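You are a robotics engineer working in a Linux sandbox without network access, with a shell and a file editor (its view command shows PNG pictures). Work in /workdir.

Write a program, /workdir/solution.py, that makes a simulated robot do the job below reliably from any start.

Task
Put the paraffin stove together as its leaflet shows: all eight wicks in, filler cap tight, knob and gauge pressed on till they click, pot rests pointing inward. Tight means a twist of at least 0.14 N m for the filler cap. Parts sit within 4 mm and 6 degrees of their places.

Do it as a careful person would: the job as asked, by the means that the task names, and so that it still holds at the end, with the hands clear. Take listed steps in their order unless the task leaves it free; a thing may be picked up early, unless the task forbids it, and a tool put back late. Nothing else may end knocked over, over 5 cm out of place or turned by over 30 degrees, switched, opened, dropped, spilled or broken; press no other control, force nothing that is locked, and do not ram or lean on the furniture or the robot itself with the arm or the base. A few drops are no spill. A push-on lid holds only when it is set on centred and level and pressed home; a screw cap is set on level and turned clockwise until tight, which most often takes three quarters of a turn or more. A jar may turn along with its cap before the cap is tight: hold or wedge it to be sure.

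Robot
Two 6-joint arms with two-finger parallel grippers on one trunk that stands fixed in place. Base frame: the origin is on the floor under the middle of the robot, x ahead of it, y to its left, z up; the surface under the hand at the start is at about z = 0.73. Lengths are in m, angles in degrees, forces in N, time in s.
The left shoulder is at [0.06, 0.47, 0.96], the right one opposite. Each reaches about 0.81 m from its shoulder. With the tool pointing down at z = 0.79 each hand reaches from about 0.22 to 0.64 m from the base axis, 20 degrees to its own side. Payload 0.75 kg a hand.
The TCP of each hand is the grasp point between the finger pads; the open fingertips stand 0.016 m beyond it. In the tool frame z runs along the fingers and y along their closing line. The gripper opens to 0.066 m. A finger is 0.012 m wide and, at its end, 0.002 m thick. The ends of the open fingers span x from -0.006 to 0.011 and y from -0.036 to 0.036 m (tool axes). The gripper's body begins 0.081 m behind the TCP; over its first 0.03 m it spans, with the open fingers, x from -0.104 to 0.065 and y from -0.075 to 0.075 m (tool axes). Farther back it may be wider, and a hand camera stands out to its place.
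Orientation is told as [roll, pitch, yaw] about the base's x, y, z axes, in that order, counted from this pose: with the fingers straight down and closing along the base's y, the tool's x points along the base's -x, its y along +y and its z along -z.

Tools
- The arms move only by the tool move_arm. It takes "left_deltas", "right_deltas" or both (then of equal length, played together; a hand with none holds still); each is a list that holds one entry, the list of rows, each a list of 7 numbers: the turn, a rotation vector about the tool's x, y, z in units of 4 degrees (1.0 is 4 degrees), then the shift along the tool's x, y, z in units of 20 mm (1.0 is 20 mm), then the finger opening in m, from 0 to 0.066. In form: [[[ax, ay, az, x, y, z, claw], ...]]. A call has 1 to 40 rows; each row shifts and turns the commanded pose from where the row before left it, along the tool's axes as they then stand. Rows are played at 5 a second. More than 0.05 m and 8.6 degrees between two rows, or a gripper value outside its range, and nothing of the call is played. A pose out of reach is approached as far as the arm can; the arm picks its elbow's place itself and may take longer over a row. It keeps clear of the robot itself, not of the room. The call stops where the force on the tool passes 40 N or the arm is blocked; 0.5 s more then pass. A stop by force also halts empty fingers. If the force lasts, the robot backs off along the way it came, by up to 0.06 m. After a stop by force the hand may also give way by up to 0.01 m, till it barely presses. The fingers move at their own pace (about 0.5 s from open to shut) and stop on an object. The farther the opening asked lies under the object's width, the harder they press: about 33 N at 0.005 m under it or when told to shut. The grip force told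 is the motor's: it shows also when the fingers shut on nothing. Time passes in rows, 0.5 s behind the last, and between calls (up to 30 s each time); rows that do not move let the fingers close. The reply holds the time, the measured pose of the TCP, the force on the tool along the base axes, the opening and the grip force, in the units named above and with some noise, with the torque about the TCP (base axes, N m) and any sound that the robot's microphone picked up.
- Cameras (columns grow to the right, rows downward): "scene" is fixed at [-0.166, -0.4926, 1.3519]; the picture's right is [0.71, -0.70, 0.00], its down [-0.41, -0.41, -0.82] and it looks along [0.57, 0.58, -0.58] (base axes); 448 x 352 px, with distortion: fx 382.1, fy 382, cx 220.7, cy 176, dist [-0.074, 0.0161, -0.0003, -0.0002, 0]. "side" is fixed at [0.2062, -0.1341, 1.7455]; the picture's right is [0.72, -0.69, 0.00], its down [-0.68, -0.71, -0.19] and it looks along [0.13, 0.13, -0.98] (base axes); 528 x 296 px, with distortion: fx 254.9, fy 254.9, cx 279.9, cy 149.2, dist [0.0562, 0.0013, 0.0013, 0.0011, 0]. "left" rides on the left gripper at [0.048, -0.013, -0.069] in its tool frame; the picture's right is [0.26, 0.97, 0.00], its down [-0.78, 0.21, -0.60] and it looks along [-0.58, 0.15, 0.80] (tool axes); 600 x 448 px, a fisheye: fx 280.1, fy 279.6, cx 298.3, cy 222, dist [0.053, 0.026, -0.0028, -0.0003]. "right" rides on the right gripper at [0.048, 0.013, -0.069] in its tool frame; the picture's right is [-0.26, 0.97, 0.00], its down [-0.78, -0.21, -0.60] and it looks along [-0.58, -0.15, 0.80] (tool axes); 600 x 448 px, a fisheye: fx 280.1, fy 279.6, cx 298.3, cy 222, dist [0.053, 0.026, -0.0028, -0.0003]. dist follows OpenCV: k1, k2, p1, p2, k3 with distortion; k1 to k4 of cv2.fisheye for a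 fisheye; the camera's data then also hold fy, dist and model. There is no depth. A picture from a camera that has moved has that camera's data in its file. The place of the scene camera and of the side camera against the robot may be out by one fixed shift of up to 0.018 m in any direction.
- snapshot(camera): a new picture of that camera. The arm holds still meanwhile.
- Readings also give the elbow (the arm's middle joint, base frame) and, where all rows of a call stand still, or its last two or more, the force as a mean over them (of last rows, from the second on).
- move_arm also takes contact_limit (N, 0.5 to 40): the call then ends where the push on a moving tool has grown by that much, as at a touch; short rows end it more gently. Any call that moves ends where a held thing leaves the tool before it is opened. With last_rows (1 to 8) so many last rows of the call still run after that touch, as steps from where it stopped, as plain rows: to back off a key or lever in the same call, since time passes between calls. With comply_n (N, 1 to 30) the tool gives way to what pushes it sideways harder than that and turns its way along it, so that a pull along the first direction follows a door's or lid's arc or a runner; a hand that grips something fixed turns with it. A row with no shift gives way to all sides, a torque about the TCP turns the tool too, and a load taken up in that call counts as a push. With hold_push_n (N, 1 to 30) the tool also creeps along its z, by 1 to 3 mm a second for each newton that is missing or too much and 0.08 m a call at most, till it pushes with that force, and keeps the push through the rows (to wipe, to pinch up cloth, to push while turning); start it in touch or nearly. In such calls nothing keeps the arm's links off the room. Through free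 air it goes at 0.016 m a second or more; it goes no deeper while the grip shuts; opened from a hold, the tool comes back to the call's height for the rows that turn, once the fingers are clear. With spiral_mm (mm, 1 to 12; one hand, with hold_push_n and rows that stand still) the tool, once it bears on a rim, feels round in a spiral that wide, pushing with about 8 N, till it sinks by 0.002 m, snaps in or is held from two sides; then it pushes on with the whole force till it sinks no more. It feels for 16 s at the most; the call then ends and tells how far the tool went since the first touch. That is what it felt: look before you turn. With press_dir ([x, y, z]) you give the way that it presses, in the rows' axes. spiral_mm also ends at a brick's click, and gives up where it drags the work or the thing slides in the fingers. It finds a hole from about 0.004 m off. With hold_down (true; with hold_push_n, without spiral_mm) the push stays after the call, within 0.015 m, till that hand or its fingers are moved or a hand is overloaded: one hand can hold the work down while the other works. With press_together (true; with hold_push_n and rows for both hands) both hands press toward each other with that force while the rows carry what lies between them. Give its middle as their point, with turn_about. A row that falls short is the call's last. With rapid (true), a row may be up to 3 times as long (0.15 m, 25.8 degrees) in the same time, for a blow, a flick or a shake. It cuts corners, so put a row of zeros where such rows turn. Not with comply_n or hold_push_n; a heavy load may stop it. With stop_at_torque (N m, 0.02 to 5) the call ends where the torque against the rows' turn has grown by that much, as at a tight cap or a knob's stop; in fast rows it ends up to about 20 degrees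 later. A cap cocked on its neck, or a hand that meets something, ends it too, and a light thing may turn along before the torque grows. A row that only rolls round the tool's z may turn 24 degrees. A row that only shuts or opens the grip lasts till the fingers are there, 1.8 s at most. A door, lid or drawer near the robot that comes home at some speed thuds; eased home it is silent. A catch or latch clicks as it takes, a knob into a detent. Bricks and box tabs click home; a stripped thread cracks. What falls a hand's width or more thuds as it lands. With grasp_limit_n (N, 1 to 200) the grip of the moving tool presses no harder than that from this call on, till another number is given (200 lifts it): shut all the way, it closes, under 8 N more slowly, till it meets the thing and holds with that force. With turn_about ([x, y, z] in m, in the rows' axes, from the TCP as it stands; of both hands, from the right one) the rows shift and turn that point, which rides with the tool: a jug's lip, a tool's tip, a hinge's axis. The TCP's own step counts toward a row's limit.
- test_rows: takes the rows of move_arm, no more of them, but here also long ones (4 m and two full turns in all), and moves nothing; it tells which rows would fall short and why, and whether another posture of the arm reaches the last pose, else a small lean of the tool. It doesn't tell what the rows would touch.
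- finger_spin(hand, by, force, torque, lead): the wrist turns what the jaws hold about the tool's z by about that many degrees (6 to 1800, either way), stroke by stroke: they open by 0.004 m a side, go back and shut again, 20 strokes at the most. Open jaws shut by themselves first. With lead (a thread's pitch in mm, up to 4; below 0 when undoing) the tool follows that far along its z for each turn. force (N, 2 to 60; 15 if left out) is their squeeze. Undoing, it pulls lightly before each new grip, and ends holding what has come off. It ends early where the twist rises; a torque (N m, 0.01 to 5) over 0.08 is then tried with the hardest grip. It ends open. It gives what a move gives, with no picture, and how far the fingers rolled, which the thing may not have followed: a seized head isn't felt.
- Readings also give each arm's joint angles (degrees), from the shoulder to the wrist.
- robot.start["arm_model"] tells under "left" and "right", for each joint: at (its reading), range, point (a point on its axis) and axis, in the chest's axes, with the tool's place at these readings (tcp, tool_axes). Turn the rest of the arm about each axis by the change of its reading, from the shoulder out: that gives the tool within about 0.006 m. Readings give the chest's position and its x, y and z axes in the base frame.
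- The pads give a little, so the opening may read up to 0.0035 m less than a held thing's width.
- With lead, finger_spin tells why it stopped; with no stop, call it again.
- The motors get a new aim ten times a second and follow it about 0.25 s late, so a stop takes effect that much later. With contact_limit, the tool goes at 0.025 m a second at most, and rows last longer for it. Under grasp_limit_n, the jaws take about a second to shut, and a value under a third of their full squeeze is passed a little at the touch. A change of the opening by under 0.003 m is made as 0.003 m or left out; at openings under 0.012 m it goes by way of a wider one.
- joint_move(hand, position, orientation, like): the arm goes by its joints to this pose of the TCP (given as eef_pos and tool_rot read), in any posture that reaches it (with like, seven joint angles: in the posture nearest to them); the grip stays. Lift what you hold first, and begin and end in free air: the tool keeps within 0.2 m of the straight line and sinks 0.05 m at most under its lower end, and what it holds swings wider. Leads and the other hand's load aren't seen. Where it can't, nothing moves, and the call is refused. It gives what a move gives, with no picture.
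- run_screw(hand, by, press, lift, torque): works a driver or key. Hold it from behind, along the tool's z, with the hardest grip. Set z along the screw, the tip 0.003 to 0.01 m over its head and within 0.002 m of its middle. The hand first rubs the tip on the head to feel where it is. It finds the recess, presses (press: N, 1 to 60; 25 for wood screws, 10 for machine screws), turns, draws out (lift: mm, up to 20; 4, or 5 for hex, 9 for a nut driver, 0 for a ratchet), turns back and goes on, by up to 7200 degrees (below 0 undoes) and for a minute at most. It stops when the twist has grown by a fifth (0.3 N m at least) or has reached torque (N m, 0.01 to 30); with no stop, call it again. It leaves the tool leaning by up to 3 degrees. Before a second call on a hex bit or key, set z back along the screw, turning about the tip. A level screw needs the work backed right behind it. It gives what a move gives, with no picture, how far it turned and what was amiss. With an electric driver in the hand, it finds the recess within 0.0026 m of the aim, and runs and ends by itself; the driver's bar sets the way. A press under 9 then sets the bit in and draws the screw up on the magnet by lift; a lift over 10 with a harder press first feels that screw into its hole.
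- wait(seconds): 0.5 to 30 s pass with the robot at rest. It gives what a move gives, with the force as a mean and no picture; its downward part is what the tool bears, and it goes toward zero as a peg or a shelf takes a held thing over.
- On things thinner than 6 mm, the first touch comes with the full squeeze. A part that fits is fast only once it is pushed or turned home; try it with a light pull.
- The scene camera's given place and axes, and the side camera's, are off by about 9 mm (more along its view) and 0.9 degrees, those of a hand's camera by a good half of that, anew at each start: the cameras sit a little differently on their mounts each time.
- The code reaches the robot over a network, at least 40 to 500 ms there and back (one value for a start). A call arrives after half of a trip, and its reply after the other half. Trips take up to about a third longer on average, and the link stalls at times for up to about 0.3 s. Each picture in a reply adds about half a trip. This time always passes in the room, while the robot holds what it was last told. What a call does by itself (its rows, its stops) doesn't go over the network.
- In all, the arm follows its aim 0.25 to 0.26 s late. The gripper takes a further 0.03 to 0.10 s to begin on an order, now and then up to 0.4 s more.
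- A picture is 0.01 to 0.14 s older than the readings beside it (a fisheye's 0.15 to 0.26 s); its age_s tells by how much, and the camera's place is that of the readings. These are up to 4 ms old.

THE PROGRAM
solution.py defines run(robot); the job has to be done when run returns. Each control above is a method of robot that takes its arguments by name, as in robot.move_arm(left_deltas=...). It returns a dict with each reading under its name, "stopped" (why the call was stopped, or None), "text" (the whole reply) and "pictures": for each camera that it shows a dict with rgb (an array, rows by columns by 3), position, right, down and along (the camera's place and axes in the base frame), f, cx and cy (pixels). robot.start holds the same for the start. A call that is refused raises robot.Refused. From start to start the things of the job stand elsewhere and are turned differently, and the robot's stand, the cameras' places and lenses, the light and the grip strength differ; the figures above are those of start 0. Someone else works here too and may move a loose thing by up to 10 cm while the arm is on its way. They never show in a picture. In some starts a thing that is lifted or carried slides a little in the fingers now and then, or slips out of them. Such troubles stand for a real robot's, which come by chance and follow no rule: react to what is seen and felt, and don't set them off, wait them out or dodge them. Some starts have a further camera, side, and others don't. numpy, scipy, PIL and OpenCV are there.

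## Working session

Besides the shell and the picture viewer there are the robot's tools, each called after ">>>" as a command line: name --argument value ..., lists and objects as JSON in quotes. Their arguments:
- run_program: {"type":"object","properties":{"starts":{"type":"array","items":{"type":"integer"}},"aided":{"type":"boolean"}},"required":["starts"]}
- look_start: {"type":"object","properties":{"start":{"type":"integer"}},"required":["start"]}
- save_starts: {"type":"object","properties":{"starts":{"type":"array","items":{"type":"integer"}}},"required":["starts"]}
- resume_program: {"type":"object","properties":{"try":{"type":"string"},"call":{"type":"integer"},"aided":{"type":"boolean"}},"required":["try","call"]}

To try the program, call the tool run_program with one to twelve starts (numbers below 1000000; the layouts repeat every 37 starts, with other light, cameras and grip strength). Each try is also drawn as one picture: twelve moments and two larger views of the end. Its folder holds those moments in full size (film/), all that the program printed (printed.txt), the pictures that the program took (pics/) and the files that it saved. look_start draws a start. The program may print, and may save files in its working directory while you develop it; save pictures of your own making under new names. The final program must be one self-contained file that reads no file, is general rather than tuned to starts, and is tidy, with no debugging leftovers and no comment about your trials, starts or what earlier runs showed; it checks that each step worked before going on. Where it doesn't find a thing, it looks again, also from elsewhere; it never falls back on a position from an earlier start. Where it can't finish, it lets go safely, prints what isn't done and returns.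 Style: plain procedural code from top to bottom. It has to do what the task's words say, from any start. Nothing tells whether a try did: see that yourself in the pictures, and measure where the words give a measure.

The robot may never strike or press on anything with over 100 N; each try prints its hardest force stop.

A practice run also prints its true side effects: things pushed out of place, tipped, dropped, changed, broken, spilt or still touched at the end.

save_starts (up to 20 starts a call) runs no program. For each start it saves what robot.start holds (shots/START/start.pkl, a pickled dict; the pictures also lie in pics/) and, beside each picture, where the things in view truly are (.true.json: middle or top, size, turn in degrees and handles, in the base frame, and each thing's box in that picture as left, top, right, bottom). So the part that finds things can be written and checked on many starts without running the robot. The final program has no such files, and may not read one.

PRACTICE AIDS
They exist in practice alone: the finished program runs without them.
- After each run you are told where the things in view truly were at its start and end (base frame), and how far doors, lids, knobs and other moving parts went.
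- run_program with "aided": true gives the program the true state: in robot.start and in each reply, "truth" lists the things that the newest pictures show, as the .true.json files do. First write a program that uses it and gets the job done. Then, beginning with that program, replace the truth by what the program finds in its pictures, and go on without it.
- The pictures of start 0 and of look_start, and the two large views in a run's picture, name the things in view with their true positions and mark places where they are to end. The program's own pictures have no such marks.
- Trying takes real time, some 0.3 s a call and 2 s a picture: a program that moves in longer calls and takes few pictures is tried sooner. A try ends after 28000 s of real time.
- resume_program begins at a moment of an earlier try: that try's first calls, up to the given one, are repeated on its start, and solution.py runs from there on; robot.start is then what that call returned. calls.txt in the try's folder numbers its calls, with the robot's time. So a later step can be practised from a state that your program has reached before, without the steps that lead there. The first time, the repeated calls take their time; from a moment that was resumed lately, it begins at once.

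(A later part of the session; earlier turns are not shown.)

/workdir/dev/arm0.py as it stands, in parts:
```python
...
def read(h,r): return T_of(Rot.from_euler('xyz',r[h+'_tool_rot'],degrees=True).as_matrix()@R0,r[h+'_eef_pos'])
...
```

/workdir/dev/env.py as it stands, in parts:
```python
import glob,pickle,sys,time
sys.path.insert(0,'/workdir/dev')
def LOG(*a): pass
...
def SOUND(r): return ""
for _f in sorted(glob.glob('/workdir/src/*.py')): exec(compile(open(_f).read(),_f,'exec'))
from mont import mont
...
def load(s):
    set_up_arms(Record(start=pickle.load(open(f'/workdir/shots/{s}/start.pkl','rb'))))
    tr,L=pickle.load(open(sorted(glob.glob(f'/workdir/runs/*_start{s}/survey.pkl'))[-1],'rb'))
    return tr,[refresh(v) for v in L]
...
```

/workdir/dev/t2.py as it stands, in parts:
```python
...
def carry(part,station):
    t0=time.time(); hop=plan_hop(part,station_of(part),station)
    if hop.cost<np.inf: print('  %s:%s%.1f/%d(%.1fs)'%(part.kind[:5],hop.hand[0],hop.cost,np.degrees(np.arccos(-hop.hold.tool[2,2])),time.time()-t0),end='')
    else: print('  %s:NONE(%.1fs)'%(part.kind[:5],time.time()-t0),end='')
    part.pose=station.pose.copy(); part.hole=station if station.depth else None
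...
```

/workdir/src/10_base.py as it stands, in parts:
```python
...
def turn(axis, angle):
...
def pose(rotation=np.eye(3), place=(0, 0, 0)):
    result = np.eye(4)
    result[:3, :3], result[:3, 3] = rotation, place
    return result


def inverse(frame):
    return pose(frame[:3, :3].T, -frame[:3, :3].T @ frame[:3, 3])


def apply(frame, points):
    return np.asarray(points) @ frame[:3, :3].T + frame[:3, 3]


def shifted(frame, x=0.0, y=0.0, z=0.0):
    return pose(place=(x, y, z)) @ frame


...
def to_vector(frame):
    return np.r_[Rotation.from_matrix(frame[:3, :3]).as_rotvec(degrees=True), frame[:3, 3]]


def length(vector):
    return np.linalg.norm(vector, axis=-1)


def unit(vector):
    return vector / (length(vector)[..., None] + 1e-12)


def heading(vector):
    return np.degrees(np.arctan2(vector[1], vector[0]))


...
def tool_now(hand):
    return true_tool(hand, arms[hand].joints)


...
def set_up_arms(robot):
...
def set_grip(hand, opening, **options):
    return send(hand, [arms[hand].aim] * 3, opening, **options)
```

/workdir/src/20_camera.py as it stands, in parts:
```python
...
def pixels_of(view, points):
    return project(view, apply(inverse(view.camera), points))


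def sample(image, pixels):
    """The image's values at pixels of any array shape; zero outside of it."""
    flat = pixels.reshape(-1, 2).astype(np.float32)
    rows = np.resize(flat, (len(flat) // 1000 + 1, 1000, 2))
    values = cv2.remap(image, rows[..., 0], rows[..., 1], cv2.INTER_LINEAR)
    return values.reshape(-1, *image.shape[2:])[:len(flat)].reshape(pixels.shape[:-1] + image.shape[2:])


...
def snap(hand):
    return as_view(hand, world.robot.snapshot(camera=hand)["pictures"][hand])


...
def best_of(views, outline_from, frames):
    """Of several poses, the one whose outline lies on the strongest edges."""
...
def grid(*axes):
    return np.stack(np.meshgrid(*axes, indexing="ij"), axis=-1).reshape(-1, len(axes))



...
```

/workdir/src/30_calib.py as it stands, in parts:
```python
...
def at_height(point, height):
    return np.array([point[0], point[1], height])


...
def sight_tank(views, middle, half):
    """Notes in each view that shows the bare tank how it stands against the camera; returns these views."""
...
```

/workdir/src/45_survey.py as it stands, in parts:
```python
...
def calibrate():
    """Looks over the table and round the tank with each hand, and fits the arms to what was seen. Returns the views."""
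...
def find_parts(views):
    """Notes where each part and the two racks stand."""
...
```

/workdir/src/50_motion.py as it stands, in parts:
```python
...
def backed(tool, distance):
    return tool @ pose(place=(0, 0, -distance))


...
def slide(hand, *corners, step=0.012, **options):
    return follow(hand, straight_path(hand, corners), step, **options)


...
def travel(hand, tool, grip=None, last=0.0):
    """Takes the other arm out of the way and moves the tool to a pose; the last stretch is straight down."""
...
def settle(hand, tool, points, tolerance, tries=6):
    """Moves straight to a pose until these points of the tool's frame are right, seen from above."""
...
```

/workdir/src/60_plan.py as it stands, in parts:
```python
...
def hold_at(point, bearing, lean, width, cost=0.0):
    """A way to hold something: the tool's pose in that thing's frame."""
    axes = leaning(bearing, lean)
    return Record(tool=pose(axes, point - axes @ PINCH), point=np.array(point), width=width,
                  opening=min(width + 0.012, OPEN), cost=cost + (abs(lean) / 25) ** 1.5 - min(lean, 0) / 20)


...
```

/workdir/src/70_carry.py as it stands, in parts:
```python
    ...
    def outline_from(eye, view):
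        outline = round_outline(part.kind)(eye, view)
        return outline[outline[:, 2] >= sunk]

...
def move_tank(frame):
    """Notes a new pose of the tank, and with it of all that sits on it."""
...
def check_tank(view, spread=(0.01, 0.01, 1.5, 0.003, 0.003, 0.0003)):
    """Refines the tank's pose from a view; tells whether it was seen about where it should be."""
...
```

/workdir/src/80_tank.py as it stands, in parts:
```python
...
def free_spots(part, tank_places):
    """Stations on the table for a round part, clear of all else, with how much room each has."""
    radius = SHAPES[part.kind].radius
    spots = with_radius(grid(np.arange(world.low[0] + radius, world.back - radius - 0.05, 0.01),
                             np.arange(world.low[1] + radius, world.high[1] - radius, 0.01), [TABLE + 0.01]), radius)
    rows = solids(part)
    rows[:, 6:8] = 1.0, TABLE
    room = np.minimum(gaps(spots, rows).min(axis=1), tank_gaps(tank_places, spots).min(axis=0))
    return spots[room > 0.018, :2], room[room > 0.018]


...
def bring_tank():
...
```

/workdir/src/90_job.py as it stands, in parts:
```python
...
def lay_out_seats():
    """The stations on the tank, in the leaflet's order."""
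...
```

View /workdir/start0/pics/000_scene.png

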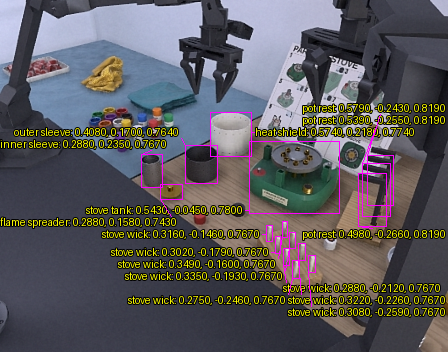

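```bash
cd /workdir && ls shots/0 shots/0/pics runs/012_start0 | head -50; python3 -c "
import json
t=json.load(open('shots/0/pics/000_side.true.json'))
print(t.keys())
for x in t['things']: print({k:v for k,v in x.items()})
"; ls /tmp/*.pkl | head -40; head -20 runs/012_start0/calls.txt
```

```text
runs/012_start0:
calls.txt
film
film.png
pics
printed.txt
solution.py
survey.pkl

shots/0:
pics
start.pkl

shots/0/pics:
000_left.json
000_left.png
000_left.true.json
000_right.json
000_right.png
000_right.true.json
000_scene.json
000_scene.png
000_scene.true.json
000_side.json
000_side.png
000_side.true.json
dict_keys(['time_s', 'things'])
{'name': 'stove tank', 'centre': [0.543, -0.045, 0.78], 'size': [0.204, 0.204, 0.1], 'yaw': -81.0, 'tilt': 0, 'foot_top_z': [0.73, 0.83], 'box': [294, 92, 356, 153]}
{'name': 'stove wick', 'centre': [0.316, -0.146, 0.767], 'size': [0.008, 0.008, 0.062], 'yaw': -22.0, 'tilt': 0, 'foot_top_z': [0.736, 0.798]}
{'name': 'stove wick', 'centre': [0.349, -0.16, 0.767], 'size': [0.008, 0.008, 0.062], 'yaw': -22.0, 'tilt': 0, 'foot_top_z': [0.736, 0.798]}
{'name': 'stove wick', 'centre': [0.302, -0.179, 0.767], 'size': [0.008, 0.008, 0.062], 'yaw': -22.0, 'tilt': 0, 'foot_top_z': [0.736, 0.798]}
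{'name': 'stove wick', 'centre': [0.335, -0.193, 0.767], 'size': [0.008, 0.008, 0.062], 'yaw': -22.0, 'tilt': 0, 'foot_top_z': [0.736, 0.798]}
{'name': 'stove wick', 'centre': [0.288, -0.212, 0.767], 'size': [0.008, 0.008, 0.062], 'yaw': -22.0, 'tilt': 0, 'foot_top_z': [0.736, 0.798]}
{'name': 'stove wick', 'centre': [0.322, -0.226, 0.767], 'size': [0.008, 0.008, 0.062], 'yaw': -22.0, 'tilt': 0, 'foot_top_z': [0.736, 0.798]}
{'name': 'stove wick', 'centre': [0.275, -0.246, 0.767], 'size': [0.008, 0.008, 0.062], 'yaw': -22.0, 'tilt': 0, 'foot_top_z': [0.736, 0.798]}
{'name': 'stove wick', 'centre': [0.308, -0.259, 0.767], 'size': [0.008, 0.008, 0.062], 'yaw': -22.0, 'tilt': 0, 'foot_top_z': [0.736, 0.798]}
{'name': 'inner sleeve', 'centre': [0.288, 0.235, 0.767], 'size': [0.051, 0.051, 0.074], 'yaw': -102.0, 'tilt': 0, 'foot_top_z': [0.73, 0.804], 'box': [221, 106, 237, 124]}
{'name': 'outer sleeve', 'centre': [0.408, 0.17, 0.764], 'size': [0.089, 0.089, 0.068], 'yaw': 109.0, 'tilt': 0, 'foot_top_z': [0.73, 0.798], 'box': [251, 105, 274, 120]}
{'name': 'heat shield', 'centre': [0.574, 0.218, 0.774], 'size': [0.121, 0.121, 0.088], 'yaw': -134.0, 'tilt': 0, 'foot_top_z': [0.73, 0.818], 'box': [269, 52, 300, 90]}
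{'name': 'flame spreader', 'centre': [0.288, 0.158, 0.743], 'size': [0.058, 0.058, 0.026], 'yaw': -2.0, 'tilt': 0, 'foot_top_z': [0.73, 0.756], 'box': [236, 124, 251, 138]}
{'name': 'pot rest', 'centre': [0.498, -0.266, 0.819], 'size': [0.055, 0.01, 0.148], 'yaw': -75.0, 'tilt': 3, 'foot_top_z': [0.744, 0.894], 'box': [360, 160, 373, 167]}
{'name': 'pot rest', 'centre': [0.539, -0.255, 0.819], 'size': [0.055, 0.01, 0.148], 'yaw': -75.0, 'tilt': 3, 'foot_top_z': [0.744, 0.894], 'box': [366, 149, 378, 165]}
{'name': 'pot rest', 'centre': [0.579, -0.243, 0.819], 'size': [0.055, 0.01, 0.148], 'yaw': -75.0, 'tilt': 3, 'foot_top_z': [0.744, 0.894], 'box': [372, 139, 388, 154]}
/tmp/I.pkl
/tmp/cal0.pkl
/tmp/cal1.pkl
/tmp/cal10.pkl
/tmp/cal11.pkl
/tmp/cal2.pkl
/tmp/cal3.pkl
/tmp/cal4.pkl
/tmp/cal5.pkl
/tmp/cal6.pkl
/tmp/cal7.pkl
/tmp/cal8.pkl
/tmp/cal9.pkl
/tmp/cand0.pkl
/tmp/cand1.pkl
/tmp/cand10.pkl
/tmp/cand11.pkl
/tmp/cand2.pkl
/tmp/cand3.pkl
/tmp/cand4.pkl
/tmp/cand5.pkl
/tmp/cand6.pkl
/tmp/cand7.pkl
/tmp/cand8.pkl
/tmp/cand9.pkl
/tmp/parts0.pkl
/tmp/parts1.pkl
/tmp/parts10.pkl
/tmp/parts11.pkl
/tmp/parts2.pkl
/tmp/parts3.pkl
/tmp/parts4.pkl
/tmp/parts5.pkl
/tmp/parts6.pkl
/tmp/parts7.pkl
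/tmp/parts8.pkl
/tmp/parts9.pkl
/tmp/world0.pkl
/tmp/world1.pkl
/tmp/world10.pkl
1 3.0 s move_arm
2 6.6 s move_arm
3 6.8 s snapshot
4 8.4 s move_arm
5 8.6 s snapshot
6 10.2 s move_arm
7 13.3 s move_arm
8 13.5 s snapshot
9 15.9 s move_arm
10 16.1 s snapshot
11 18.8 s move_arm
12 18.9 s snapshot
13 22.4 s move_arm
14 22.6 s snapshot
15 25.0 s move_arm
16 25.2 s snapshot
17 27.6 s move_arm
18 27.8 s snapshot
19 32.0 s move_arm
20 32.2 s snapshot
```

```bash
cd /workdir && cat solution.py && cat > dev/harness.py <<'EOF'
import glob,pickle,sys,time,os,re,traceback,json
sys.path.insert(0,'/workdir/dev')
_calls=[0]; _log=open('log.txt','w'); _truth=[None]; _clock=[0.0]
def _fmt(x):
    if isinstance(x,np.ndarray): return np.array2string(x,precision=3 if np.abs(x).max(initial=0)<1 else 1,suppress_small=True,max_line_width=300).replace('\n','')
    return str(x)
def LOG(*a): print('%4d'%_calls[0],*[_fmt(x) for x in a],file=_log,flush=True)
def SOUND(r):
    m=re.findall(r'(?i)(?:sound|heard|microphone)[^\n]*',r['text']); return ' '.join(m)+(' STOP '+str(r['stopped']) if r['stopped'] else '')
def SHOW(view,frame,outline_from,tag):
    scale=2; crop=360
    im=cv2.resize(np.ascontiguousarray(view.rgb[...,::-1]),None,fx=scale,fy=scale,interpolation=cv2.INTER_CUBIC)
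    U=pixels_of(view,apply(frame,outline_from(apply(inverse(frame),view.camera[:3,3]),view)[:,:3])); F=sample(view.free,U)>0.5
    if not len(U): return
    for u,f in zip(U,F): cv2.circle(im,tuple(((u+0.5)*scale-0.5).round().astype(int).tolist()),1,(0,0,255) if f else (255,120,0),-1)
    crop=int(np.clip(np.ptp(U,axis=0).max()*scale*1.25,300,im.shape[0]))
    c=((U.min(0)+U.max(0))/2*scale).astype(int); x0=int(np.clip(c[0]-crop//2,0,im.shape[1]-crop)); y0=int(np.clip(c[1]-crop//2,0,im.shape[0]-crop))
    os.makedirs('show',exist_ok=True); cv2.imwrite('show/%04d_%s.jpg'%(getattr(view,'call',_calls[0]),tag),im[y0:y0+crop,x0:x0+crop])
def CHECKPOINT(name):
    os.makedirs('ck',exist_ok=True)
    pickle.dump((_calls[0],dict(arms),{k:v for k,v in vars(world).items() if k!='robot'}),open('ck/%04d_%s.pkl'%(_calls[0],name.replace(' ','_')),'wb'))
def TRUTH(kind,frame):
    """true centre minus believed, mm"""
    names={'wick':'stove wick','tank':'stove tank'}; c=apply(frame,{'tank':[0,0,.05],'pot rest':[.0225,0,.074],'flame spreader':[0,0,.013]}.get(kind) or [0,0,SHAPES[kind].height/2])
    T=[t for t in (_truth[0] or []) if t['name']==names.get(kind,kind) or (kind in('cap','gauge','knob') and kind in t['name'])]
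    if not T: return ''
    t=min(T,key=lambda t:length(t['centre']-c)); return 'truth-est %s tilt %s'%(_fmt((t['centre']-c)*1000),t['tilt'])
for _f in sorted(glob.glob('/workdir/src/*.py')): exec(compile(open(_f).read(),_f,'exec'))
_as_view=as_view
def as_view(hand,picture):
    v=_as_view(hand,picture); v.call=_calls[0]; os.makedirs('views',exist_ok=True)
    keep={k:x for k,x in vars(v).items() if k not in('colour','shades','free','rgb')}; keep['truth']=_truth[0]
    keep['png']=cv2.imencode('.png',np.ascontiguousarray(v.rgb))[1]
    pickle.dump((keep,dict(arms),{k:x for k,x in vars(world).items() if k not in('robot','views')}),open('views/%04d.pkl'%_calls[0],'wb')); return v
class Proxy:
    def __init__(s,r): s.r=r; s.start=r.start; s.Refused=r.Refused; s.f=open('texts.txt','w')
    def __getattr__(s,n):
        f=getattr(s.r,n)
        def call(**k):
            r=f(**k); _calls[0]+=1; _clock[0]=r.get('clock',_clock[0])
            if n=='snapshot': _truth[0]=r.get('truth')
            else:
                print('#',_calls[0],n,{a:b for a,b in k.items() if 'deltas' not in a},r.get('text'),file=s.f,flush=True)
                if SOUND(r): LOG('   !!',SOUND(r))
            return r
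        return call
_run=globals().get('run')
def run(robot):
    t0=time.process_time(); robot=Proxy(robot)
    try: exec(open('/workdir/dev/main.py').read(),globals()); main(robot)
    except Exception as e: LOG(traceback.format_exc()); print('EXC',repr(e))
    print('calls',_calls[0],'clock',_clock[0],'cpu %.0f'%(time.process_time()-t0))
def resume(robot,path):
    n,a,w=pickle.load(open(glob.glob('/workdir/runs/'+path+'*')[0],'rb')); _calls[0]=n; arms.update(a); vars(world).update(w); world.robot=robot
EOF
cat > solution.py <<'EOF'
import sys
sys.path.insert(0,'/workdir/dev')
from harness import run
EOF
cat > dev/main.py <<'EOF'
def main(robot):
    set_up_arms(robot)
    views=calibrate(); find_parts(views); lay_out_seats(); LOG(TRUTH('tank',world.tank)); CHECKPOINT('found')
    bring_tank(); CHECKPOINT('hauled')
    for seat in world.seats[:1]:
        part=[p for p in world.parts if p.kind==seat.kind][0]; carry(part,seat); CHECKPOINT(seat.kind)
EOF
python3 - <<'EOF'
import re
p='/workdir/src/80_tank.py'; s=open(p).read()
s=s.replace("return spots[room > 0.018, :2], room[room > 0.018]","return spots[room > 0.012, :2], room[room > 0.012]")
open(p,'w').write(s)
EOF
```

```text
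import sys; sys.path.insert(0,'/workdir/dev')
from collect import run
```

>>> run_program --starts '[0,1,2]' --aided true

```text
start 0: the program ran to its end; ended at 236 s after 113 calls; force stops 0; side effects: none; picture: runs/013_start0/film.png
truly, at the start (base frame, m): stove tank middle [0.543, -0.045, 0.78], turned -81.0 degrees; stove wick middle [0.316, -0.146, 0.767], turned -22.0 degrees; stove wick middle [0.349, -0.16, 0.767], turned -22.0 degrees; stove wick middle [0.302, -0.179, 0.767], turned -22.0 degrees; stove wick middle [0.335, -0.193, 0.767], turned -22.0 degrees; stove wick middle [0.288, -0.212, 0.767], turned -22.0 degrees; stove wick middle [0.322, -0.226, 0.767], turned -22.0 degrees; stove wick middle [0.275, -0.246, 0.767], turned -22.0 degrees; stove wick middle [0.308, -0.259, 0.767], turned -22.0 degrees; inner sleeve middle [0.288, 0.235, 0.767], turned -102.0 degrees; outer sleeve middle [0.408, 0.17, 0.764], turned 109.0 degrees; heat shield middle [0.574, 0.218, 0.774], turned -134.0 degrees; flame spreader middle [0.288, 0.158, 0.743], turned -2.0 degrees; pot rest middle [0.498, -0.266, 0.819], turned -75.0 degrees; pot rest middle [0.539, -0.255, 0.819], turned -75.0 degrees; pot rest middle [0.579, -0.243, 0.819], turned -75.0 degrees
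truly, at the end (base frame, m): stove tank middle [0.417, -0.039, 0.78], turned -104.0 degrees; stove wick middle [0.316, -0.146, 0.767], turned -22.0 degrees; stove wick middle [0.349, -0.16, 0.767], turned -22.0 degrees; stove wick middle [0.302, -0.179, 0.767], turned -22.0 degrees; stove wick middle [0.335, -0.193, 0.767], turned -22.0 degrees; stove wick middle [0.288, -0.212, 0.767], turned -22.0 degrees; stove wick middle [0.322, -0.226, 0.767], turned -22.0 degrees; stove wick middle [0.275, -0.246, 0.767], turned -22.0 degrees; stove wick middle [0.308, -0.259, 0.767], turned -22.0 degrees; inner sleeve middle [0.288, 0.235, 0.767], turned -102.0 degrees; outer sleeve middle [0.403, 0.185, 0.764], turned 108.0 degrees; heat shield middle [0.574, 0.218, 0.774], turned -134.0 degrees; flame spreader middle [0.288, 0.158, 0.743], turned -2.0 degrees; pot rest middle [0.498, -0.266, 0.819], turned -75.0 degrees; pot rest middle [0.539, -0.255, 0.819], turned -75.0 degrees; pot rest middle [0.579, -0.243, 0.819], turned -75.0 degrees
EXC Trouble('the tank is not where it was slid to')
calls 113 clock 235.7 cpu 20

start 1: the program ran to its end; ended at 228 s after 114 calls; force stops 0; side effects: none; picture: runs/013_start1/film.png
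truly, at the start (base frame, m): stove tank middle [0.593, 0.03, 0.78], turned -75.0 degrees; stove wick middle [0.369, -0.152, 0.767], turned 18.0 degrees; stove wick middle [0.403, -0.141, 0.767], turned 18.0 degrees; stove wick middle [0.381, -0.186, 0.767], turned 18.0 degrees; stove wick middle [0.415, -0.175, 0.767], turned 18.0 degrees; stove wick middle [0.392, -0.221, 0.767], turned 18.0 degrees; stove wick middle [0.426, -0.209, 0.767], turned 18.0 degrees; stove wick middle [0.403, -0.255, 0.767], turned 18.0 degrees; stove wick middle [0.437, -0.243, 0.767], turned 18.0 degrees; inner sleeve middle [0.308, 0.228, 0.767], turned 97.0 degrees; outer sleeve middle [0.403, 0.249, 0.764], turned -97.0 degrees; heat shield middle [0.685, 0.244, 0.774], turned 1.0 degrees; flame spreader middle [0.412, 0.073, 0.743], turned -131.0 degrees; pot rest middle [0.51, -0.175, 0.819], turned -85.0 degrees; pot rest middle [0.552, -0.171, 0.819], turned -85.0 degrees; pot rest middle [0.594, -0.167, 0.819], turned -85.0 degrees
truly, at the end (base frame, m): stove tank middle [0.419, 0.018, 0.78], turned -87.0 degrees; stove wick middle [0.369, -0.152, 0.767], turned 18.0 degrees; stove wick middle [0.403, -0.141, 0.767], turned 18.0 degrees; stove wick middle [0.381, -0.186, 0.767], turned 18.0 degrees; stove wick middle [0.415, -0.175, 0.767], turned 18.0 degrees; stove wick middle [0.392, -0.221, 0.767], turned 18.0 degrees; stove wick middle [0.426, -0.209, 0.767], turned 18.0 degrees; stove wick middle [0.403, -0.255, 0.767], turned 18.0 degrees; stove wick middle [0.437, -0.243, 0.767], turned 18.0 degrees; inner sleeve middle [0.308, 0.228, 0.767], turned 97.0 degrees; outer sleeve middle [0.403, 0.249, 0.764], turned -97.0 degrees; heat shield middle [0.685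, 0.244, 0.774], turned 1.0 degrees; flame spreader middle [0.51, 0.273, 0.743], turned -116.0 degrees; pot rest middle [0.51, -0.175, 0.819], turned -85.0 degrees; pot rest middle [0.552, -0.171, 0.819], turned -85.0 degrees; pot rest middle [0.594, -0.167, 0.819], turned -85.0 degrees
EXC Trouble('the tank is not where it was slid to')
calls 114 clock 228.1 cpu 20

start 2: the program ran to its end; ended at 214 s after 95 calls; force stops 0; side effects: none; picture: runs/013_start2/film.png
truly, at the start (base frame, m): stove tank middle [0.564, 0.057, 0.78], turned 91.0 degrees; stove wick middle [0.356, -0.105, 0.767], turned -1.0 degrees; stove wick middle [0.392, -0.105, 0.767], turned -1.0 degrees; stove wick middle [0.355, -0.141, 0.767], turned -1.0 degrees; stove wick middle [0.391, -0.141, 0.767], turned -1.0 degrees; stove wick middle [0.355, -0.177, 0.767], turned -1.0 degrees; stove wick middle [0.391, -0.177, 0.767], turned -1.0 degrees; stove wick middle [0.354, -0.213, 0.767], turned -1.0 degrees; stove wick middle [0.39, -0.213, 0.767], turned -1.0 degrees; inner sleeve middle [0.389, 0.293, 0.767], turned -1.0 degrees; outer sleeve middle [0.492, 0.262, 0.764], turned 5.0 degrees; heat shield middle [0.64, 0.242, 0.774], turned 5.0 degrees; flame spreader middle [0.387, 0.192, 0.743], turned 132.0 degrees; pot rest middle [0.522, -0.23, 0.819], turned -88.0 degrees; pot rest middle [0.564, -0.229, 0.819], turned -88.0 degrees; pot rest middle [0.606, -0.227, 0.819], turned -88.0 degrees
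truly, at the end (base frame, m): stove tank middle [0.466, 0.053, 0.78], turned 99.0 degrees; stove wick middle [0.356, -0.105, 0.767], turned -1.0 degrees; stove wick middle [0.392, -0.105, 0.767], turned -1.0 degrees; stove wick middle [0.355, -0.141, 0.767], turned -1.0 degrees; stove wick middle [0.391, -0.141, 0.767], turned -1.0 degrees; stove wick middle [0.355, -0.177, 0.767], turned -1.0 degrees; stove wick middle [0.391, -0.177, 0.767], turned -1.0 degrees; stove wick middle [0.354, -0.213, 0.767], turned -1.0 degrees; stove wick middle [0.39, -0.213, 0.767], turned -1.0 degrees; inner sleeve middle [0.389, 0.293, 0.767], turned -1.0 degrees; outer sleeve middle [0.492, 0.262, 0.764], turned 5.0 degrees; heat shield middle [0.64, 0.242, 0.774], turned 5.0 degrees; flame spreader middle [0.387, 0.192, 0.743], turned 132.0 degrees; pot rest middle [0.522, -0.23, 0.819], turned -88.0 degrees; pot rest middle [0.564, -0.229, 0.819], turned -88.0 degrees; pot rest middle [0.606, -0.227, 0.819], turned -88.0 degrees
EXC Trouble('the tank is not where it was slid to')
calls 95 clock 213.7 cpu 20
```

```bash
cd /workdir && for s in 0 1 2; do echo == $s; cut -c1-220 runs/013_start$s/log.txt | grep -v '^  File\|^    '; done; tail -3 runs/013_start0/texts.txt | cut -c1-900
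```

```text
== 0
  55 calibration [1.2 1.8 1.7 1.1 1.6 2.2 0.5 2.3 0.8 0.8 0.4 2.3 0.4 1.7 1.8 1.6 1.6 0.9 1.5] (array([-1.27445028, -0.01788908, -0.29658452,  3.60026076,  0.31011475,
  55 truth-est [-3.4  1.1  0. ] tilt 0
  55 haul [ 0.546 -0.046  0.546 -0.046  0.353  0.005]
  55 carry cap left cost 0.3 [0.    0.    0.009] lean 10
  57    cap 0.81/29 [ 0.  -0.  -0.   1.7 -0.1  0.2]
  58    settle 0 [1.4 1.  0.9]
  59    at grasp [-0.6 -0.1  0.5 -0.5  1.3 -1.5]
  60    width 0.0306 force 32.3
  61    lifted, width 0.0306
  62    load 0.92/22 [ 1.4 -2.6  0.   0.2  0.3  0.7]
  64    load 0.96/22 [ 1.1 -1.5 -0.   0.1  0.1  0. ]
  65    settle 0 [-4.  -0.8 -1.3]
  66    settle 1 [-2.5 -1.9 -0.6]
  67    lowered [-1.1 -2.3  4.5] [-8.6  4.  11.7] w 0.0306 
  70    cap 0.94/34 [-0.   0.  -0.   0.4 -3.2  0.5]
  70 carry knob left cost 0.0 [0.    0.    0.011] lean 0
  72    knob 0.92/33 [-0.  -0.   0.   0.1  1.5 -0.4]
  73    settle 0 [4.3 1.  1.2]
  74    settle 1 [2.9 1.1 0. ]
  75    settle 2 [2.3 0.6 0.1]
  76    at grasp [-0.6 -0.   0.2 -0.2  2.   0.4]
  77    width 0.0274 force 32.4
  78    lifted, width 0.0274
  79    load 0.68/17 [-3.5  0.4  0.   0.4  0.1 -0.9]
  81    load 0.96/23 [-0.4  2.   0.  -0.1 -0.1 -0.4]
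  82    settle 0 [ 1.  -1.9 -0.3]
  83    lowered [ 0.1 -1.4  1.7] [1.3 0.7 9.7] w 0.0274 
  86    knob 0.81/29 [ 0.  -0.   0.  -1.9 -1.4 -0.3]
  86 carry outer sleeve left cost 0.0 [ 0.    -0.043  0.058] lean 0
  88    outer sleeve 0.62/45 [-0.  -0.  -0.   0.6  1.1  0.2]
  89    settle 0 [ 0.599 -0.368  0.389]
  90    at grasp [-0.3 -0.1  0.1 -1.1  0.3 -1. ]
  91    width 0.0011 force 33.5
  92    lifted, width 0.0011
  93    load 0.86/43 [ 0.8 -0.1 -0.   1.5  0.6  0.2]
  95    load 0.92/46 [ 0.062  0.025 -0.     0.006 -0.023  0.024]
  96    settle 0 [ 0.449 -0.971  0.81 ]
  97    lowered [ 0.4 -1.   1.9] [ 0.9 -2.9  6.8] w 0.0011 
 100    outer sleeve 0.61/43 [ 0.  -0.  -0.   1.4 -0.  -0. ]
 100 pull right [ 0.546 -0.046] [0.353 0.005] [-0.    -0.084  0.084] lean 0
 103    tank 0.69/126 [-0.003  0.254  0.088  0.351]
 104    settle 0 [2.9 2.8 6.1]
 105    settle 1 [2.9 2.9 4.2]
 106    settle 2 [1.  0.9 1.6]
 108    width 0.0169
 109    !!  STOP stopped in row 30 (right hand): the held thing left the tool; the commanded pose is now the measured one
 109    pulled [ 0.083 -0.696 -0.463] [24.2 -7.1 -1.1] [1.5 2.8 0.7] 0.0 stopped in row 30 (right hand): the held thing left the tool; the commanded pose is now the measured one
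 113    tank 0.14/26 [-0.4  0.3  1.8 -0.3]
 113 Traceback (most recent call last):
harness.Trouble: the tank is not where it was slid to

== 1
  55 calibration [1.9 2.1 1.3 2.4 1.5 2.9 3.  1.8 1.7 1.2 1.1 1.6 1.5 0.9 1.9 1.1 0.9 0.9] (array([ 1.54533549, -0.03917561, -0.03947765, -3.32599677, -2.81211679,
  55 truth-est [-5.7  2.5  0. ] tilt 0
  55 haul [0.599 0.027 0.599 0.027 0.379 0.033]
  55 carry cap right cost 0.0 [0.    0.    0.009] lean 0
  57    cap 0.81/29 [ 0.    -0.    -0.     0.152  0.006 -0.003]
  58    settle 0 [0.6 0.  1.5]
  59    at grasp [ 0.2  0.5 -0.   1.6 -0.6 -0.3]
  60    width 0.0310 force 32.7
  61    lifted, width 0.0310
  62    load 0.87/20 [ 1.3  0.2 -0.  -0.5  0.1  0.4]
  64    load 0.96/22 [-0.302  0.769  0.004 -0.069 -0.051 -0.128]
  65    settle 0 [-0.4 -0.  -1.1]
  66    lowered [-0.6 -0.2  2.5] [-3.9 -4.3  8.6] w 0.0310 
  69    cap 0.97/35 [-0.    -0.    -0.    -0.482  0.403 -0.052]
  69 carry knob right cost 0.0 [0.    0.    0.011] lean 0
  71    knob 0.69/25 [-0.  -0.  -0.  -1.5 -1.7  0.1]
  72    settle 0 [0.062 0.442 0.205]
  73    at grasp [ 0.1 -0.4 -0.1 -1.6 -0.  -3.2]
  74    width 0.0274 force 33.0
  75    lifted, width 0.0274
  76    load 0.69/18 [ 2.9 -0.1 -0.   0.9 -0.2 -0.7]
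  78    load 0.67/18 [ 0.2  1.9 -0.  -0.2 -0.2 -0.5]
  79    settle 0 [-0.874  0.923 -0.14 ]
  80    lowered [-1.   0.5  1.1] [-2.6 -1.5  6.3] w 0.0274 
  83    knob 0.65/24 [-0.  -0.   0.  -0.7  1.4 -0.4]
  83 carry flame spreader left cost 0.0 [0.    0.    0.019] lean 0
  86    flame spreader 0.60/21 [ 0.     0.     0.    -0.241 -0.074 -0.688]
  87    settle 0 [ 1.3 -1.7  2.8]
  88    settle 1 [-0.157  0.162 -0.599]
  89    at grasp [-0.2 -0.2 -0.1 -0.6 -0.6 -2.4]
  90    width 0.0119 force 33.2
  91    lifted, width 0.0119
  92    load 0.96/24 [ 1.3 -0.6  0.   0.5  0.3 -1.2]
  94    load 1.00/25 [-0.038  0.03  -0.    -0.031  0.002  0.048]
  95    settle 0 [-3.2 -2.  -1.3]
  96    settle 1 [-2.3 -1.1 -1. ]
  97    lowered [-1.1 -1.3  1. ] [-3.1  1.2  0.8] w 0.0119 
 100    flame spreader 1.00/36 [-0.   0.   0.  -0.5 -1.6 -0.9]
 100 pull right [0.599 0.027] [0.379 0.033] [-0.    -0.084  0.084] lean 24
 103    tank 0.70/122 [-0.127  0.157  0.082  0.203]
 104    settle 0 [-1.4  2.8  3. ]
 105    settle 1 [0.3 3.2 4.9]
 106    settle 2 [0.2 2.6 3.5]
 107    settle 3 [0.5 1.3 3.1]
 109    width 0.0169
 110    !!  STOP stopped in row 36 (right hand): the held thing left the tool; the commanded pose is now the measured one
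 110    pulled [ 0.763 -0.206 -0.48 ] [ 6.  -2.9 -2. ] [-0.7 -1.8  0.3] 0.0 stopped in row 36 (right hand): the held thing left the tool; the commanded pose is now the measured one
 114    tank 0.17/29 [ 1.4 -1.7 -1.1 -0. ]
 114 Traceback (most recent call last):
harness.Trouble: the tank is not where it was slid to

== 2
  55 calibration [0.9 1.6 1.8 1.5 2.3 2.3 1.2 1.3 1.4 1.8 1.3 1.9 2.3 1.  2.1 2.6 2.1] (array([ 0.24497124,  0.01412843,  0.13584348, -1.76565256,  1.77181528,
  55 truth-est [ 2.3 -1.5  0. ] tilt 0
  55 haul [0.562 0.058 0.562 0.058 0.394 0.033]
  55 carry cap left cost 0.2 [0.    0.    0.009] lean 0
  57    cap 0.94/34 [-0.    -0.     0.     0.707  0.494 -0.162]
  58    settle 0 [ 0.9 -2.1  2.6]
  59    settle 1 [-0.4 -0.   1.1]
  60    at grasp [-0.2  0.3  0.1  1.2 -0.4 -1.1]
  61    width 0.0308 force 33.0
  62    lifted, width 0.0308
  63    load 0.83/20 [-1.8 -1.  -0.  -0.2  0.1 -0.1]
  65    load 0.96/22 [ 2.2 -0.6  0.   0.   0.1  0.2]
  66    settle 0 [-1.3 -1.4  0.1]
  67    lowered [-0.4 -1.1  3. ] [-3.4  2.9 10.6] w 0.0308 
  70    cap 0.86/31 [-0.     0.    -0.    -0.062 -0.928  0.128]
  70 carry gauge left cost 0.0 [0.    0.    0.011] lean 0
  72    gauge 0.68/32 [-0.    -0.     0.    -0.221  0.992 -0.27 ]
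  73    settle 0 [ 0.7 -1.3  2.3]
  74    at grasp [ 0.2 -0.4  0.  -0.7 -1.  -3.5]
  75    width 0.0254 force 33.3
  76    lifted, width 0.0254
  77    load 0.49/17 [ 4.1  0.2  0.   0.6  2.  -0.1]
  79    load 0.55/18 [-2.8 -3.8  0.   1.3 -1.3  1. ]
  80    settle 0 [-2.9  2.1 -2.9]
  81    settle 1 [-1.   0.6 -1.6]
  82    lowered [-0.6  0.8  2.5] [-3.6  4.2 11.4] w 0.0254 
  85    gauge 0.77/37 [ 0.  -0.   0.  -1.5 -0.7 -0.2]
  85 pull left [0.562 0.058] [0.394 0.033] [0.    0.084 0.084] lean 8
  87    tank 0.68/115 [-0.052  0.444  0.793  0.181]
  88    settle 0 [ 0.  -0.5  1.1]
  90    width 0.0168
  91    !!  STOP stopped in row 23 (left hand): the held thing left the tool; the commanded pose is now the measured one
  91    pulled [ 0.168 -0.471  0.14 ] [29.1  4.   2.5] [-1.2  0.5 -0.3] 0.0 stopped in row 23 (left hand): the held thing left the tool; the commanded pose is now the measured one
  95    tank 0.21/36 [ 0.9 -0.9 -1.1 -0.2]
  95 Traceback (most recent call last):
harness.Trouble: the tank is not where it was slid to

right joints allow a turn about the tool's z of: [120.0, -220.0]
chest position: [-0.0, -0.0, 0.96]
chest axes: [[1.0, 0.0, 0.0], [0.0, 1.0, 0.0], [0.0, 0.0, 1.0]]
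```

View /workdir/runs/013_start0/film.png

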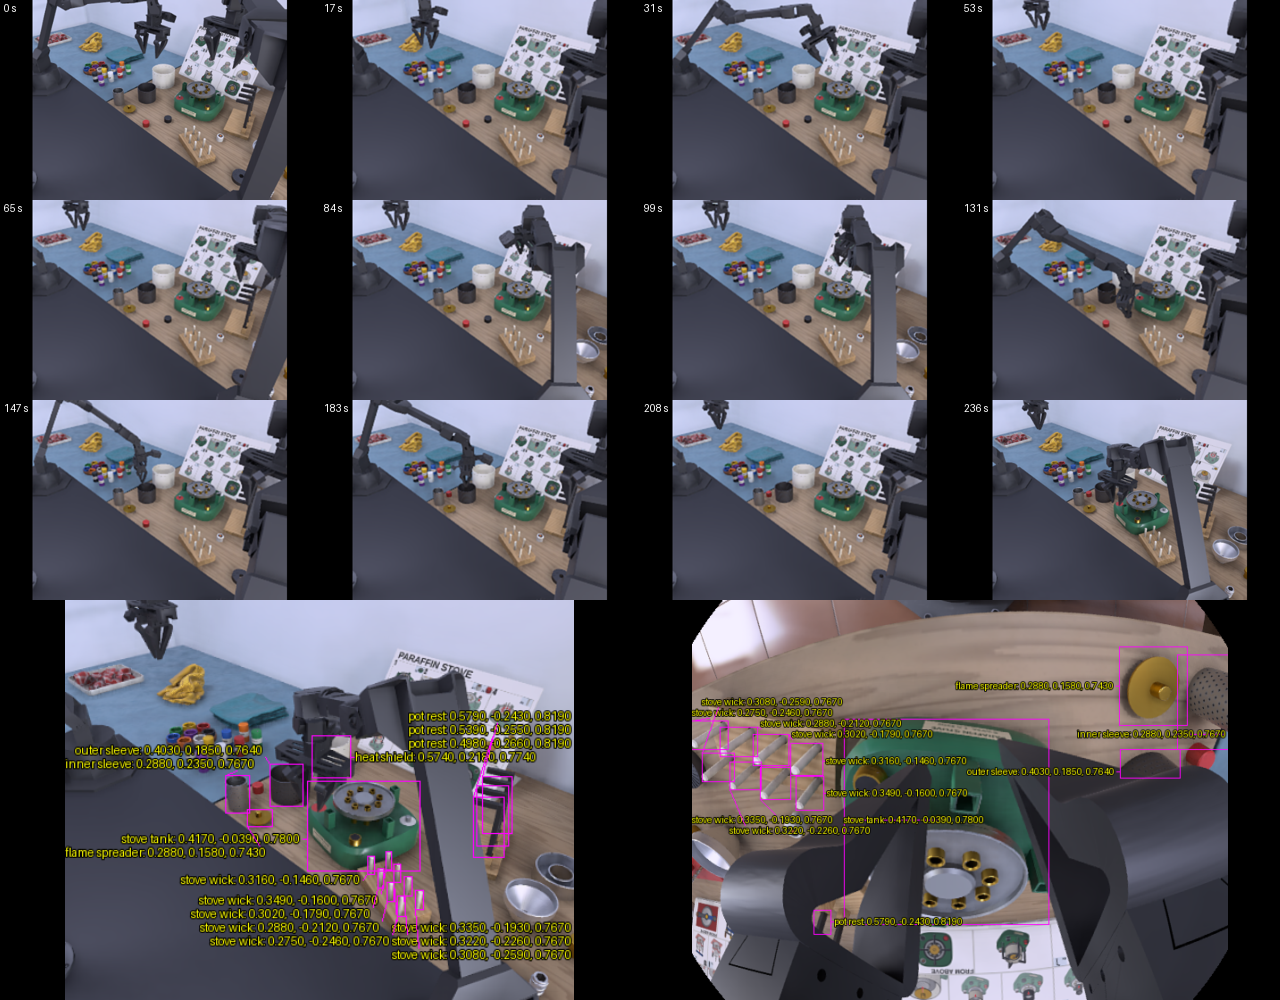

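```bash
cd /workdir && cat >> dev/harness.py <<'EOF'
def resume_view(robot,run,n):
    v,a,w=pickle.load(open('/workdir/runs/%s/views/%04d.pkl'%(run,n),'rb')); _calls[0]=n; arms.update(a); vars(world).update(w); world.robot=robot
def true_of(name,cam='scene'):
    r=world.robot.snapshot(camera=cam); return [t for t in r['truth'] if t['name']==name]
START=int(os.getcwd().split('start')[-1].split('_')[0]) if 'start' in os.getcwd() else -1
EOF
cat > dev/main.py <<'EOF'
def main(robot):
    resume_view(robot,'013_start2',85)
    hand='left'
    def tt():
        t=true_of('stove tank')[0]; return np.r_[np.array(t['centre'])*1000,t['yaw'],t['tilt']]
    for depth,lift,step in ((0.011,0,0.004),(0.028,0,0.008),(0.028,0.008,0.008)):
        socket=SOCKETS[1]; hold=hold_at(socket-[0,0,depth],heading(socket)+180,8,0.017)
        travel(hand, backed(world.tank @ hold.tool, 0.045), hold.opening)
        check_tank(snap(hand)); tool = world.tank @ hold.tool
        slide(hand, backed(tool, 0.035), backed(tool, 0.02), step=0.008)
        settle(hand, backed(tool, 0.02), [PINCH], 0.002)
        slide(hand, tool, step=0.008, free=False); set_grip(hand, 0)
        held = inverse(tool_now(hand)) @ world.tank; t0=tt(); p0=tool_now(hand)[:3,3]; LOG('variant',depth,lift,step,t0,arms[hand].force)
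        d=world.tank[:2,:3]@unit(socket*[1,1,0])
        for k in (1,2):
            end=shifted(tool,*d*0.03*k,lift)
            slide(hand,end,step=step,free=False); LOG('  hand',(tool_now(hand)[:3,3]-p0)*1000,'tank',tt()-t0,'F',arms[hand].force,arms[hand].width)
        robot.wait(seconds=3); LOG('  waited tank',tt()-t0)
        slide(hand, tool_now(hand), free=False)
        tank = tool_now(hand) @ held
        move_tank(pose(turn("z", heading(tank[:, 0])), at_height(tank[:, 3], TABLE)))
        set_grip(hand, hold.opening); slide(hand, backed(tool_now(hand), 0.045), step=0.01)
        v=snap(hand); S=sight_tank([v],world.tank[:2,3],0.05)
        if S: f=v.camera@v.sight.pose; move_tank(pose(turn("z", heading(f[:, 0])), at_height(f[:, 3], TABLE)))
        LOG(len(S),check_tank(v),TRUTH('tank',world.tank))
EOF
```

```text
(no output)
```

>>> resume_program --try "013_start2" --call 85 --aided true

```text
start 2: the program ran to its end; ended at 275 s after 48 calls; force stops 0; side effects: none; picture: runs/014_start2/film.png
truly, at the start (base frame, m): stove tank middle [0.564, 0.057, 0.78], turned 91.0 degrees; stove wick middle [0.356, -0.105, 0.767], turned -1.0 degrees; stove wick middle [0.392, -0.105, 0.767], turned -1.0 degrees; stove wick middle [0.355, -0.141, 0.767], turned -1.0 degrees; stove wick middle [0.391, -0.141, 0.767], turned -1.0 degrees; stove wick middle [0.355, -0.177, 0.767], turned -1.0 degrees; stove wick middle [0.391, -0.177, 0.767], turned -1.0 degrees; stove wick middle [0.354, -0.213, 0.767], turned -1.0 degrees; stove wick middle [0.39, -0.213, 0.767], turned -1.0 degrees; inner sleeve middle [0.389, 0.293, 0.767], turned -1.0 degrees; outer sleeve middle [0.492, 0.262, 0.764], turned 5.0 degrees; heat shield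 middle [0.64, 0.242, 0.774], turned 5.0 degrees; flame spreader middle [0.387, 0.192, 0.743], turned 132.0 degrees; pot rest middle [0.522, -0.23, 0.819], turned -88.0 degrees; pot rest middle [0.564, -0.229, 0.819], turned -88.0 degrees; pot rest middle [0.606, -0.227, 0.819], turned -88.0 degrees
truly, at the end (base frame, m): stove tank middle [0.409, 0.075, 0.78], turned 94.0 degrees; stove wick middle [0.356, -0.105, 0.767], turned -1.0 degrees; stove wick middle [0.392, -0.105, 0.767], turned -1.0 degrees; stove wick middle [0.355, -0.141, 0.767], turned -1.0 degrees; stove wick middle [0.391, -0.141, 0.767], turned -1.0 degrees; stove wick middle [0.355, -0.177, 0.767], turned -1.0 degrees; stove wick middle [0.391, -0.177, 0.767], turned -1.0 degrees; stove wick middle [0.354, -0.213, 0.767], turned -1.0 degrees; stove wick middle [0.39, -0.213, 0.767], turned -1.0 degrees; inner sleeve middle [0.392, 0.312, 0.767], turned -5.0 degrees; outer sleeve middle [0.492, 0.262, 0.764], turned 5.0 degrees; heat shield middle [0.64, 0.242, 0.774], turned 5.0 degrees; flame spreader middle [0.379, 0.243, 0.743], turned 119.0 degrees; pot rest middle [0.522, -0.23, 0.819], turned -88.0 degrees; pot rest middle [0.564, -0.229, 0.819], turned -88.0 degrees; pot rest middle [0.606, -0.227, 0.819], turned -88.0 degrees
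calls 133 clock 274.6 cpu 1
```

```bash
cd /workdir && cut -c1-220 runs/014_start2/log.txt | grep -v settle; grep -m1 -A14 '^# 8[0-9]' runs/014_start2/texts.txt | cut -c1-300
```

```text
  87    tank 0.71/120 [-0.164  0.283  0.794  0.194]
  91 variant 0.011 0 0.004 [564.  57. 780.  91.   0.] [ 2.7 -5.1 10.5]
  93   hand [-21.1   5.5   0.7] tank [-20.   6.   0.   0.   0.] F [12.9 -7.1 -4.2] 0.0168
  95   hand [-48.7   6.6   0.6] tank [-47.   9.   0.   1.   0.] F [10.8 -3.6 -3.8] 0.0168
  97   waited tank [-50.   8.   0.   1.   0.]
 101    tank 0.71/119 [ 0.375  0.358 -0.986  0.285]
 101 0 True truth-est [ 3.2 -2.1  0. ] tilt 0
 103    tank 0.63/102 [-0.025  0.153  0.135  0.23 ]
 107 variant 0.028 0 0.008 [513.  64. 780.  92.   0.] [ 1.3 -2.3  8.8]
 109   hand [-22.1   3.2  -0.1] tank [-21.   3.   0.  -1.   0.] F [ 8.  -3.7 -5.1] 0.0168
 111   hand [-48.5   4.3  -0.4] tank [-46.   5.   0.   0.   0.] F [ 9.9 -3.4 -3.2] 0.0168
 113   waited tank [-50.   4.   0.   0.   0.]
 117    tank 0.70/117 [ 0.1 -0.2 -1.4  0.1]
 117 0 True truth-est [ 3.9 -1.1  0. ] tilt 0
 119    tank 0.63/103 [-0.041 -0.257 -0.247  0.007]
 123 variant 0.028 0.008 0.008 [463.  68. 780.  92.   0.] [-1.9  3.3  3.1]
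 125   hand [-24.    4.6   0.5] tank [-23.   6.   0.   0.   0.] F [ 6.9 -5.8 -8.3] 0.0168
 127   hand [-53.1   3.4   0.4] tank [-51.   7.   0.   2.   0.] F [ 6.7 -3.2 -8.2] 0.0172
 129   waited tank [-54.   7.   0.   2.   0.]
 133    tank 0.59/99 [ 0.5 -0.1 -2.3  0.2]
 133 0 True truth-est [ 3.9 -0.5  0. ] tilt 0
# 86 move_arm {} clock: 194.7
left_eef_pos: [0.4727, 0.0519, 0.871]
left_tool_rot: [-2.3, -8.1, -0.1]
left_wrist_force: [-3.2, 4.5, 0.1]
left_mean force: [-3.46, 3.62, -0.02]
left_ft_torque: [-0.04, 0.02, 0.02]
left_grip_width: 0.0293
left_grip_force: 0.0
left_joint angles: [46.8, 49.0, 0.0, 49.3, -4.4, 74.5, 47.4]
left_elbow: [0.2419, 0.2761, 1.1121]
right_eef_pos: [0.2386, -0.4017, 1.0784]
right_tool_rot: [0.5, -0.3, 0.1]
right_wrist_force: [-0.5, 0.2, 0.4]
right_mean force: [0.44, 0.07, -0.09]
right_ft_torque: [0.01, -0.04, -0.03]
```

```bash
cd /workdir && cat > dev/main.py <<'EOF'
def main(robot):
    resume_view(robot,'013_start2',85)
    hand='left'
    def tt():
        t=true_of('stove tank')[0]; return np.r_[np.array(t['centre'])*1000,t['yaw'],t['tilt']]
    for depth,lift,step,off in ((0.028,0.005,0.006,25),(0.028,0.005,0.006,-25),(0.028,0.005,0.006,0)):
        socket=SOCKETS[1]; hold=hold_at(socket-[0,0,depth],heading(socket)+180,8,0.017)
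        travel(hand, backed(world.tank @ hold.tool, 0.045), hold.opening)
        check_tank(snap(hand)); tool = world.tank @ hold.tool
        slide(hand, backed(tool, 0.035), backed(tool, 0.02), step=0.008)
        settle(hand, backed(tool, 0.02), [PINCH], 0.002)
        slide(hand, tool, step=0.008, free=False); set_grip(hand, 0)
        held = inverse(tool_now(hand)) @ world.tank; t0=tt(); T0=tool_now(hand); p0=T0[:3,3]; LOG('variant',depth,lift,step,off,t0,arms[hand].force)
        d=(turn('z',off)@world.tank[:3,:3]@unit(socket*[1,1,0]))[:2]
        for k in ((1,2) if off else (1,2,3,4)):
            end=shifted(tool,*d*0.03*k,lift)
            slide(hand,end,step=step,free=False); LOG('  hand',(tool_now(hand)[:3,3]-p0)*1000,to_vector(inverse(T0)@tool_now(hand))[:3],'tank',tt()-t0,'F',arms[hand].force,arms[hand].width)
        slide(hand, tool_now(hand), free=False)
        tank = tool_now(hand) @ held
        move_tank(pose(turn("z", heading(tank[:, 0])), at_height(tank[:, 3], TABLE)))
        set_grip(hand, hold.opening+0.006); slide(hand, backed(tool_now(hand), 0.06), step=0.01)
        v=snap(hand)
        f=best_of([v],tank_outline,[world.tank@pose(place=socket)@pose(turn('z',a),[x,y,0])@pose(place=-socket) for a,x,y in grid(np.arange(-16,17,2),[-.004,-.002,0,.002,.004],np.arange(-0.012,0.005,0.002))])
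        LOG('best',to_vector(inverse(world.tank)@f)[2:]*[1,1e3,1e3,1e3]); move_tank(f)
        LOG(check_tank(v),TRUTH('tank',world.tank),tt())
EOF
```

```text
(no output)
```

>>> resume_program --try "013_start2" --call 85 --aided true

```text
start 2: the program ran to its end; ended at 273 s after 49 calls; force stops 0; side effects: none; picture: runs/015_start2/film.png
truly, at the start (base frame, m): stove tank middle [0.564, 0.057, 0.78], turned 91.0 degrees; stove wick middle [0.356, -0.105, 0.767], turned -1.0 degrees; stove wick middle [0.392, -0.105, 0.767], turned -1.0 degrees; stove wick middle [0.355, -0.141, 0.767], turned -1.0 degrees; stove wick middle [0.391, -0.141, 0.767], turned -1.0 degrees; stove wick middle [0.355, -0.177, 0.767], turned -1.0 degrees; stove wick middle [0.391, -0.177, 0.767], turned -1.0 degrees; stove wick middle [0.354, -0.213, 0.767], turned -1.0 degrees; stove wick middle [0.39, -0.213, 0.767], turned -1.0 degrees; inner sleeve middle [0.389, 0.293, 0.767], turned -1.0 degrees; outer sleeve middle [0.492, 0.262, 0.764], turned 5.0 degrees; heat shield middle [0.64, 0.242, 0.774], turned 5.0 degrees; flame spreader middle [0.387, 0.192, 0.743], turned 132.0 degrees; pot rest middle [0.522, -0.23, 0.819], turned -88.0 degrees; pot rest middle [0.564, -0.229, 0.819], turned -88.0 degrees; pot rest middle [0.606, -0.227, 0.819], turned -88.0 degrees
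truly, at the end (base frame, m): stove tank middle [0.364, 0.071, 0.78], turned 96.0 degrees; stove wick middle [0.356, -0.105, 0.767], turned -1.0 degrees; stove wick middle [0.392, -0.105, 0.767], turned -1.0 degrees; stove wick middle [0.355, -0.141, 0.767], turned -1.0 degrees; stove wick middle [0.391, -0.141, 0.767], turned -1.0 degrees; stove wick middle [0.355, -0.177, 0.767], turned -1.0 degrees; stove wick middle [0.391, -0.177, 0.767], turned -1.0 degrees; stove wick middle [0.354, -0.213, 0.767], turned -1.0 degrees; stove wick middle [0.39, -0.213, 0.767], turned -1.0 degrees; inner sleeve middle [0.389, 0.293, 0.767], turned -1.0 degrees; outer sleeve middle [0.492, 0.262, 0.764], turned 5.0 degrees; heat shield middle [0.64, 0.242, 0.774], turned 5.0 degrees; flame spreader middle [0.379, 0.205, 0.743], turned 111.0 degrees; pot rest middle [0.522, -0.23, 0.819], turned -88.0 degrees; pot rest middle [0.564, -0.229, 0.819], turned -88.0 degrees; pot rest middle [0.606, -0.227, 0.819], turned -88.0 degrees
calls 134 clock 271.2 cpu 1
```

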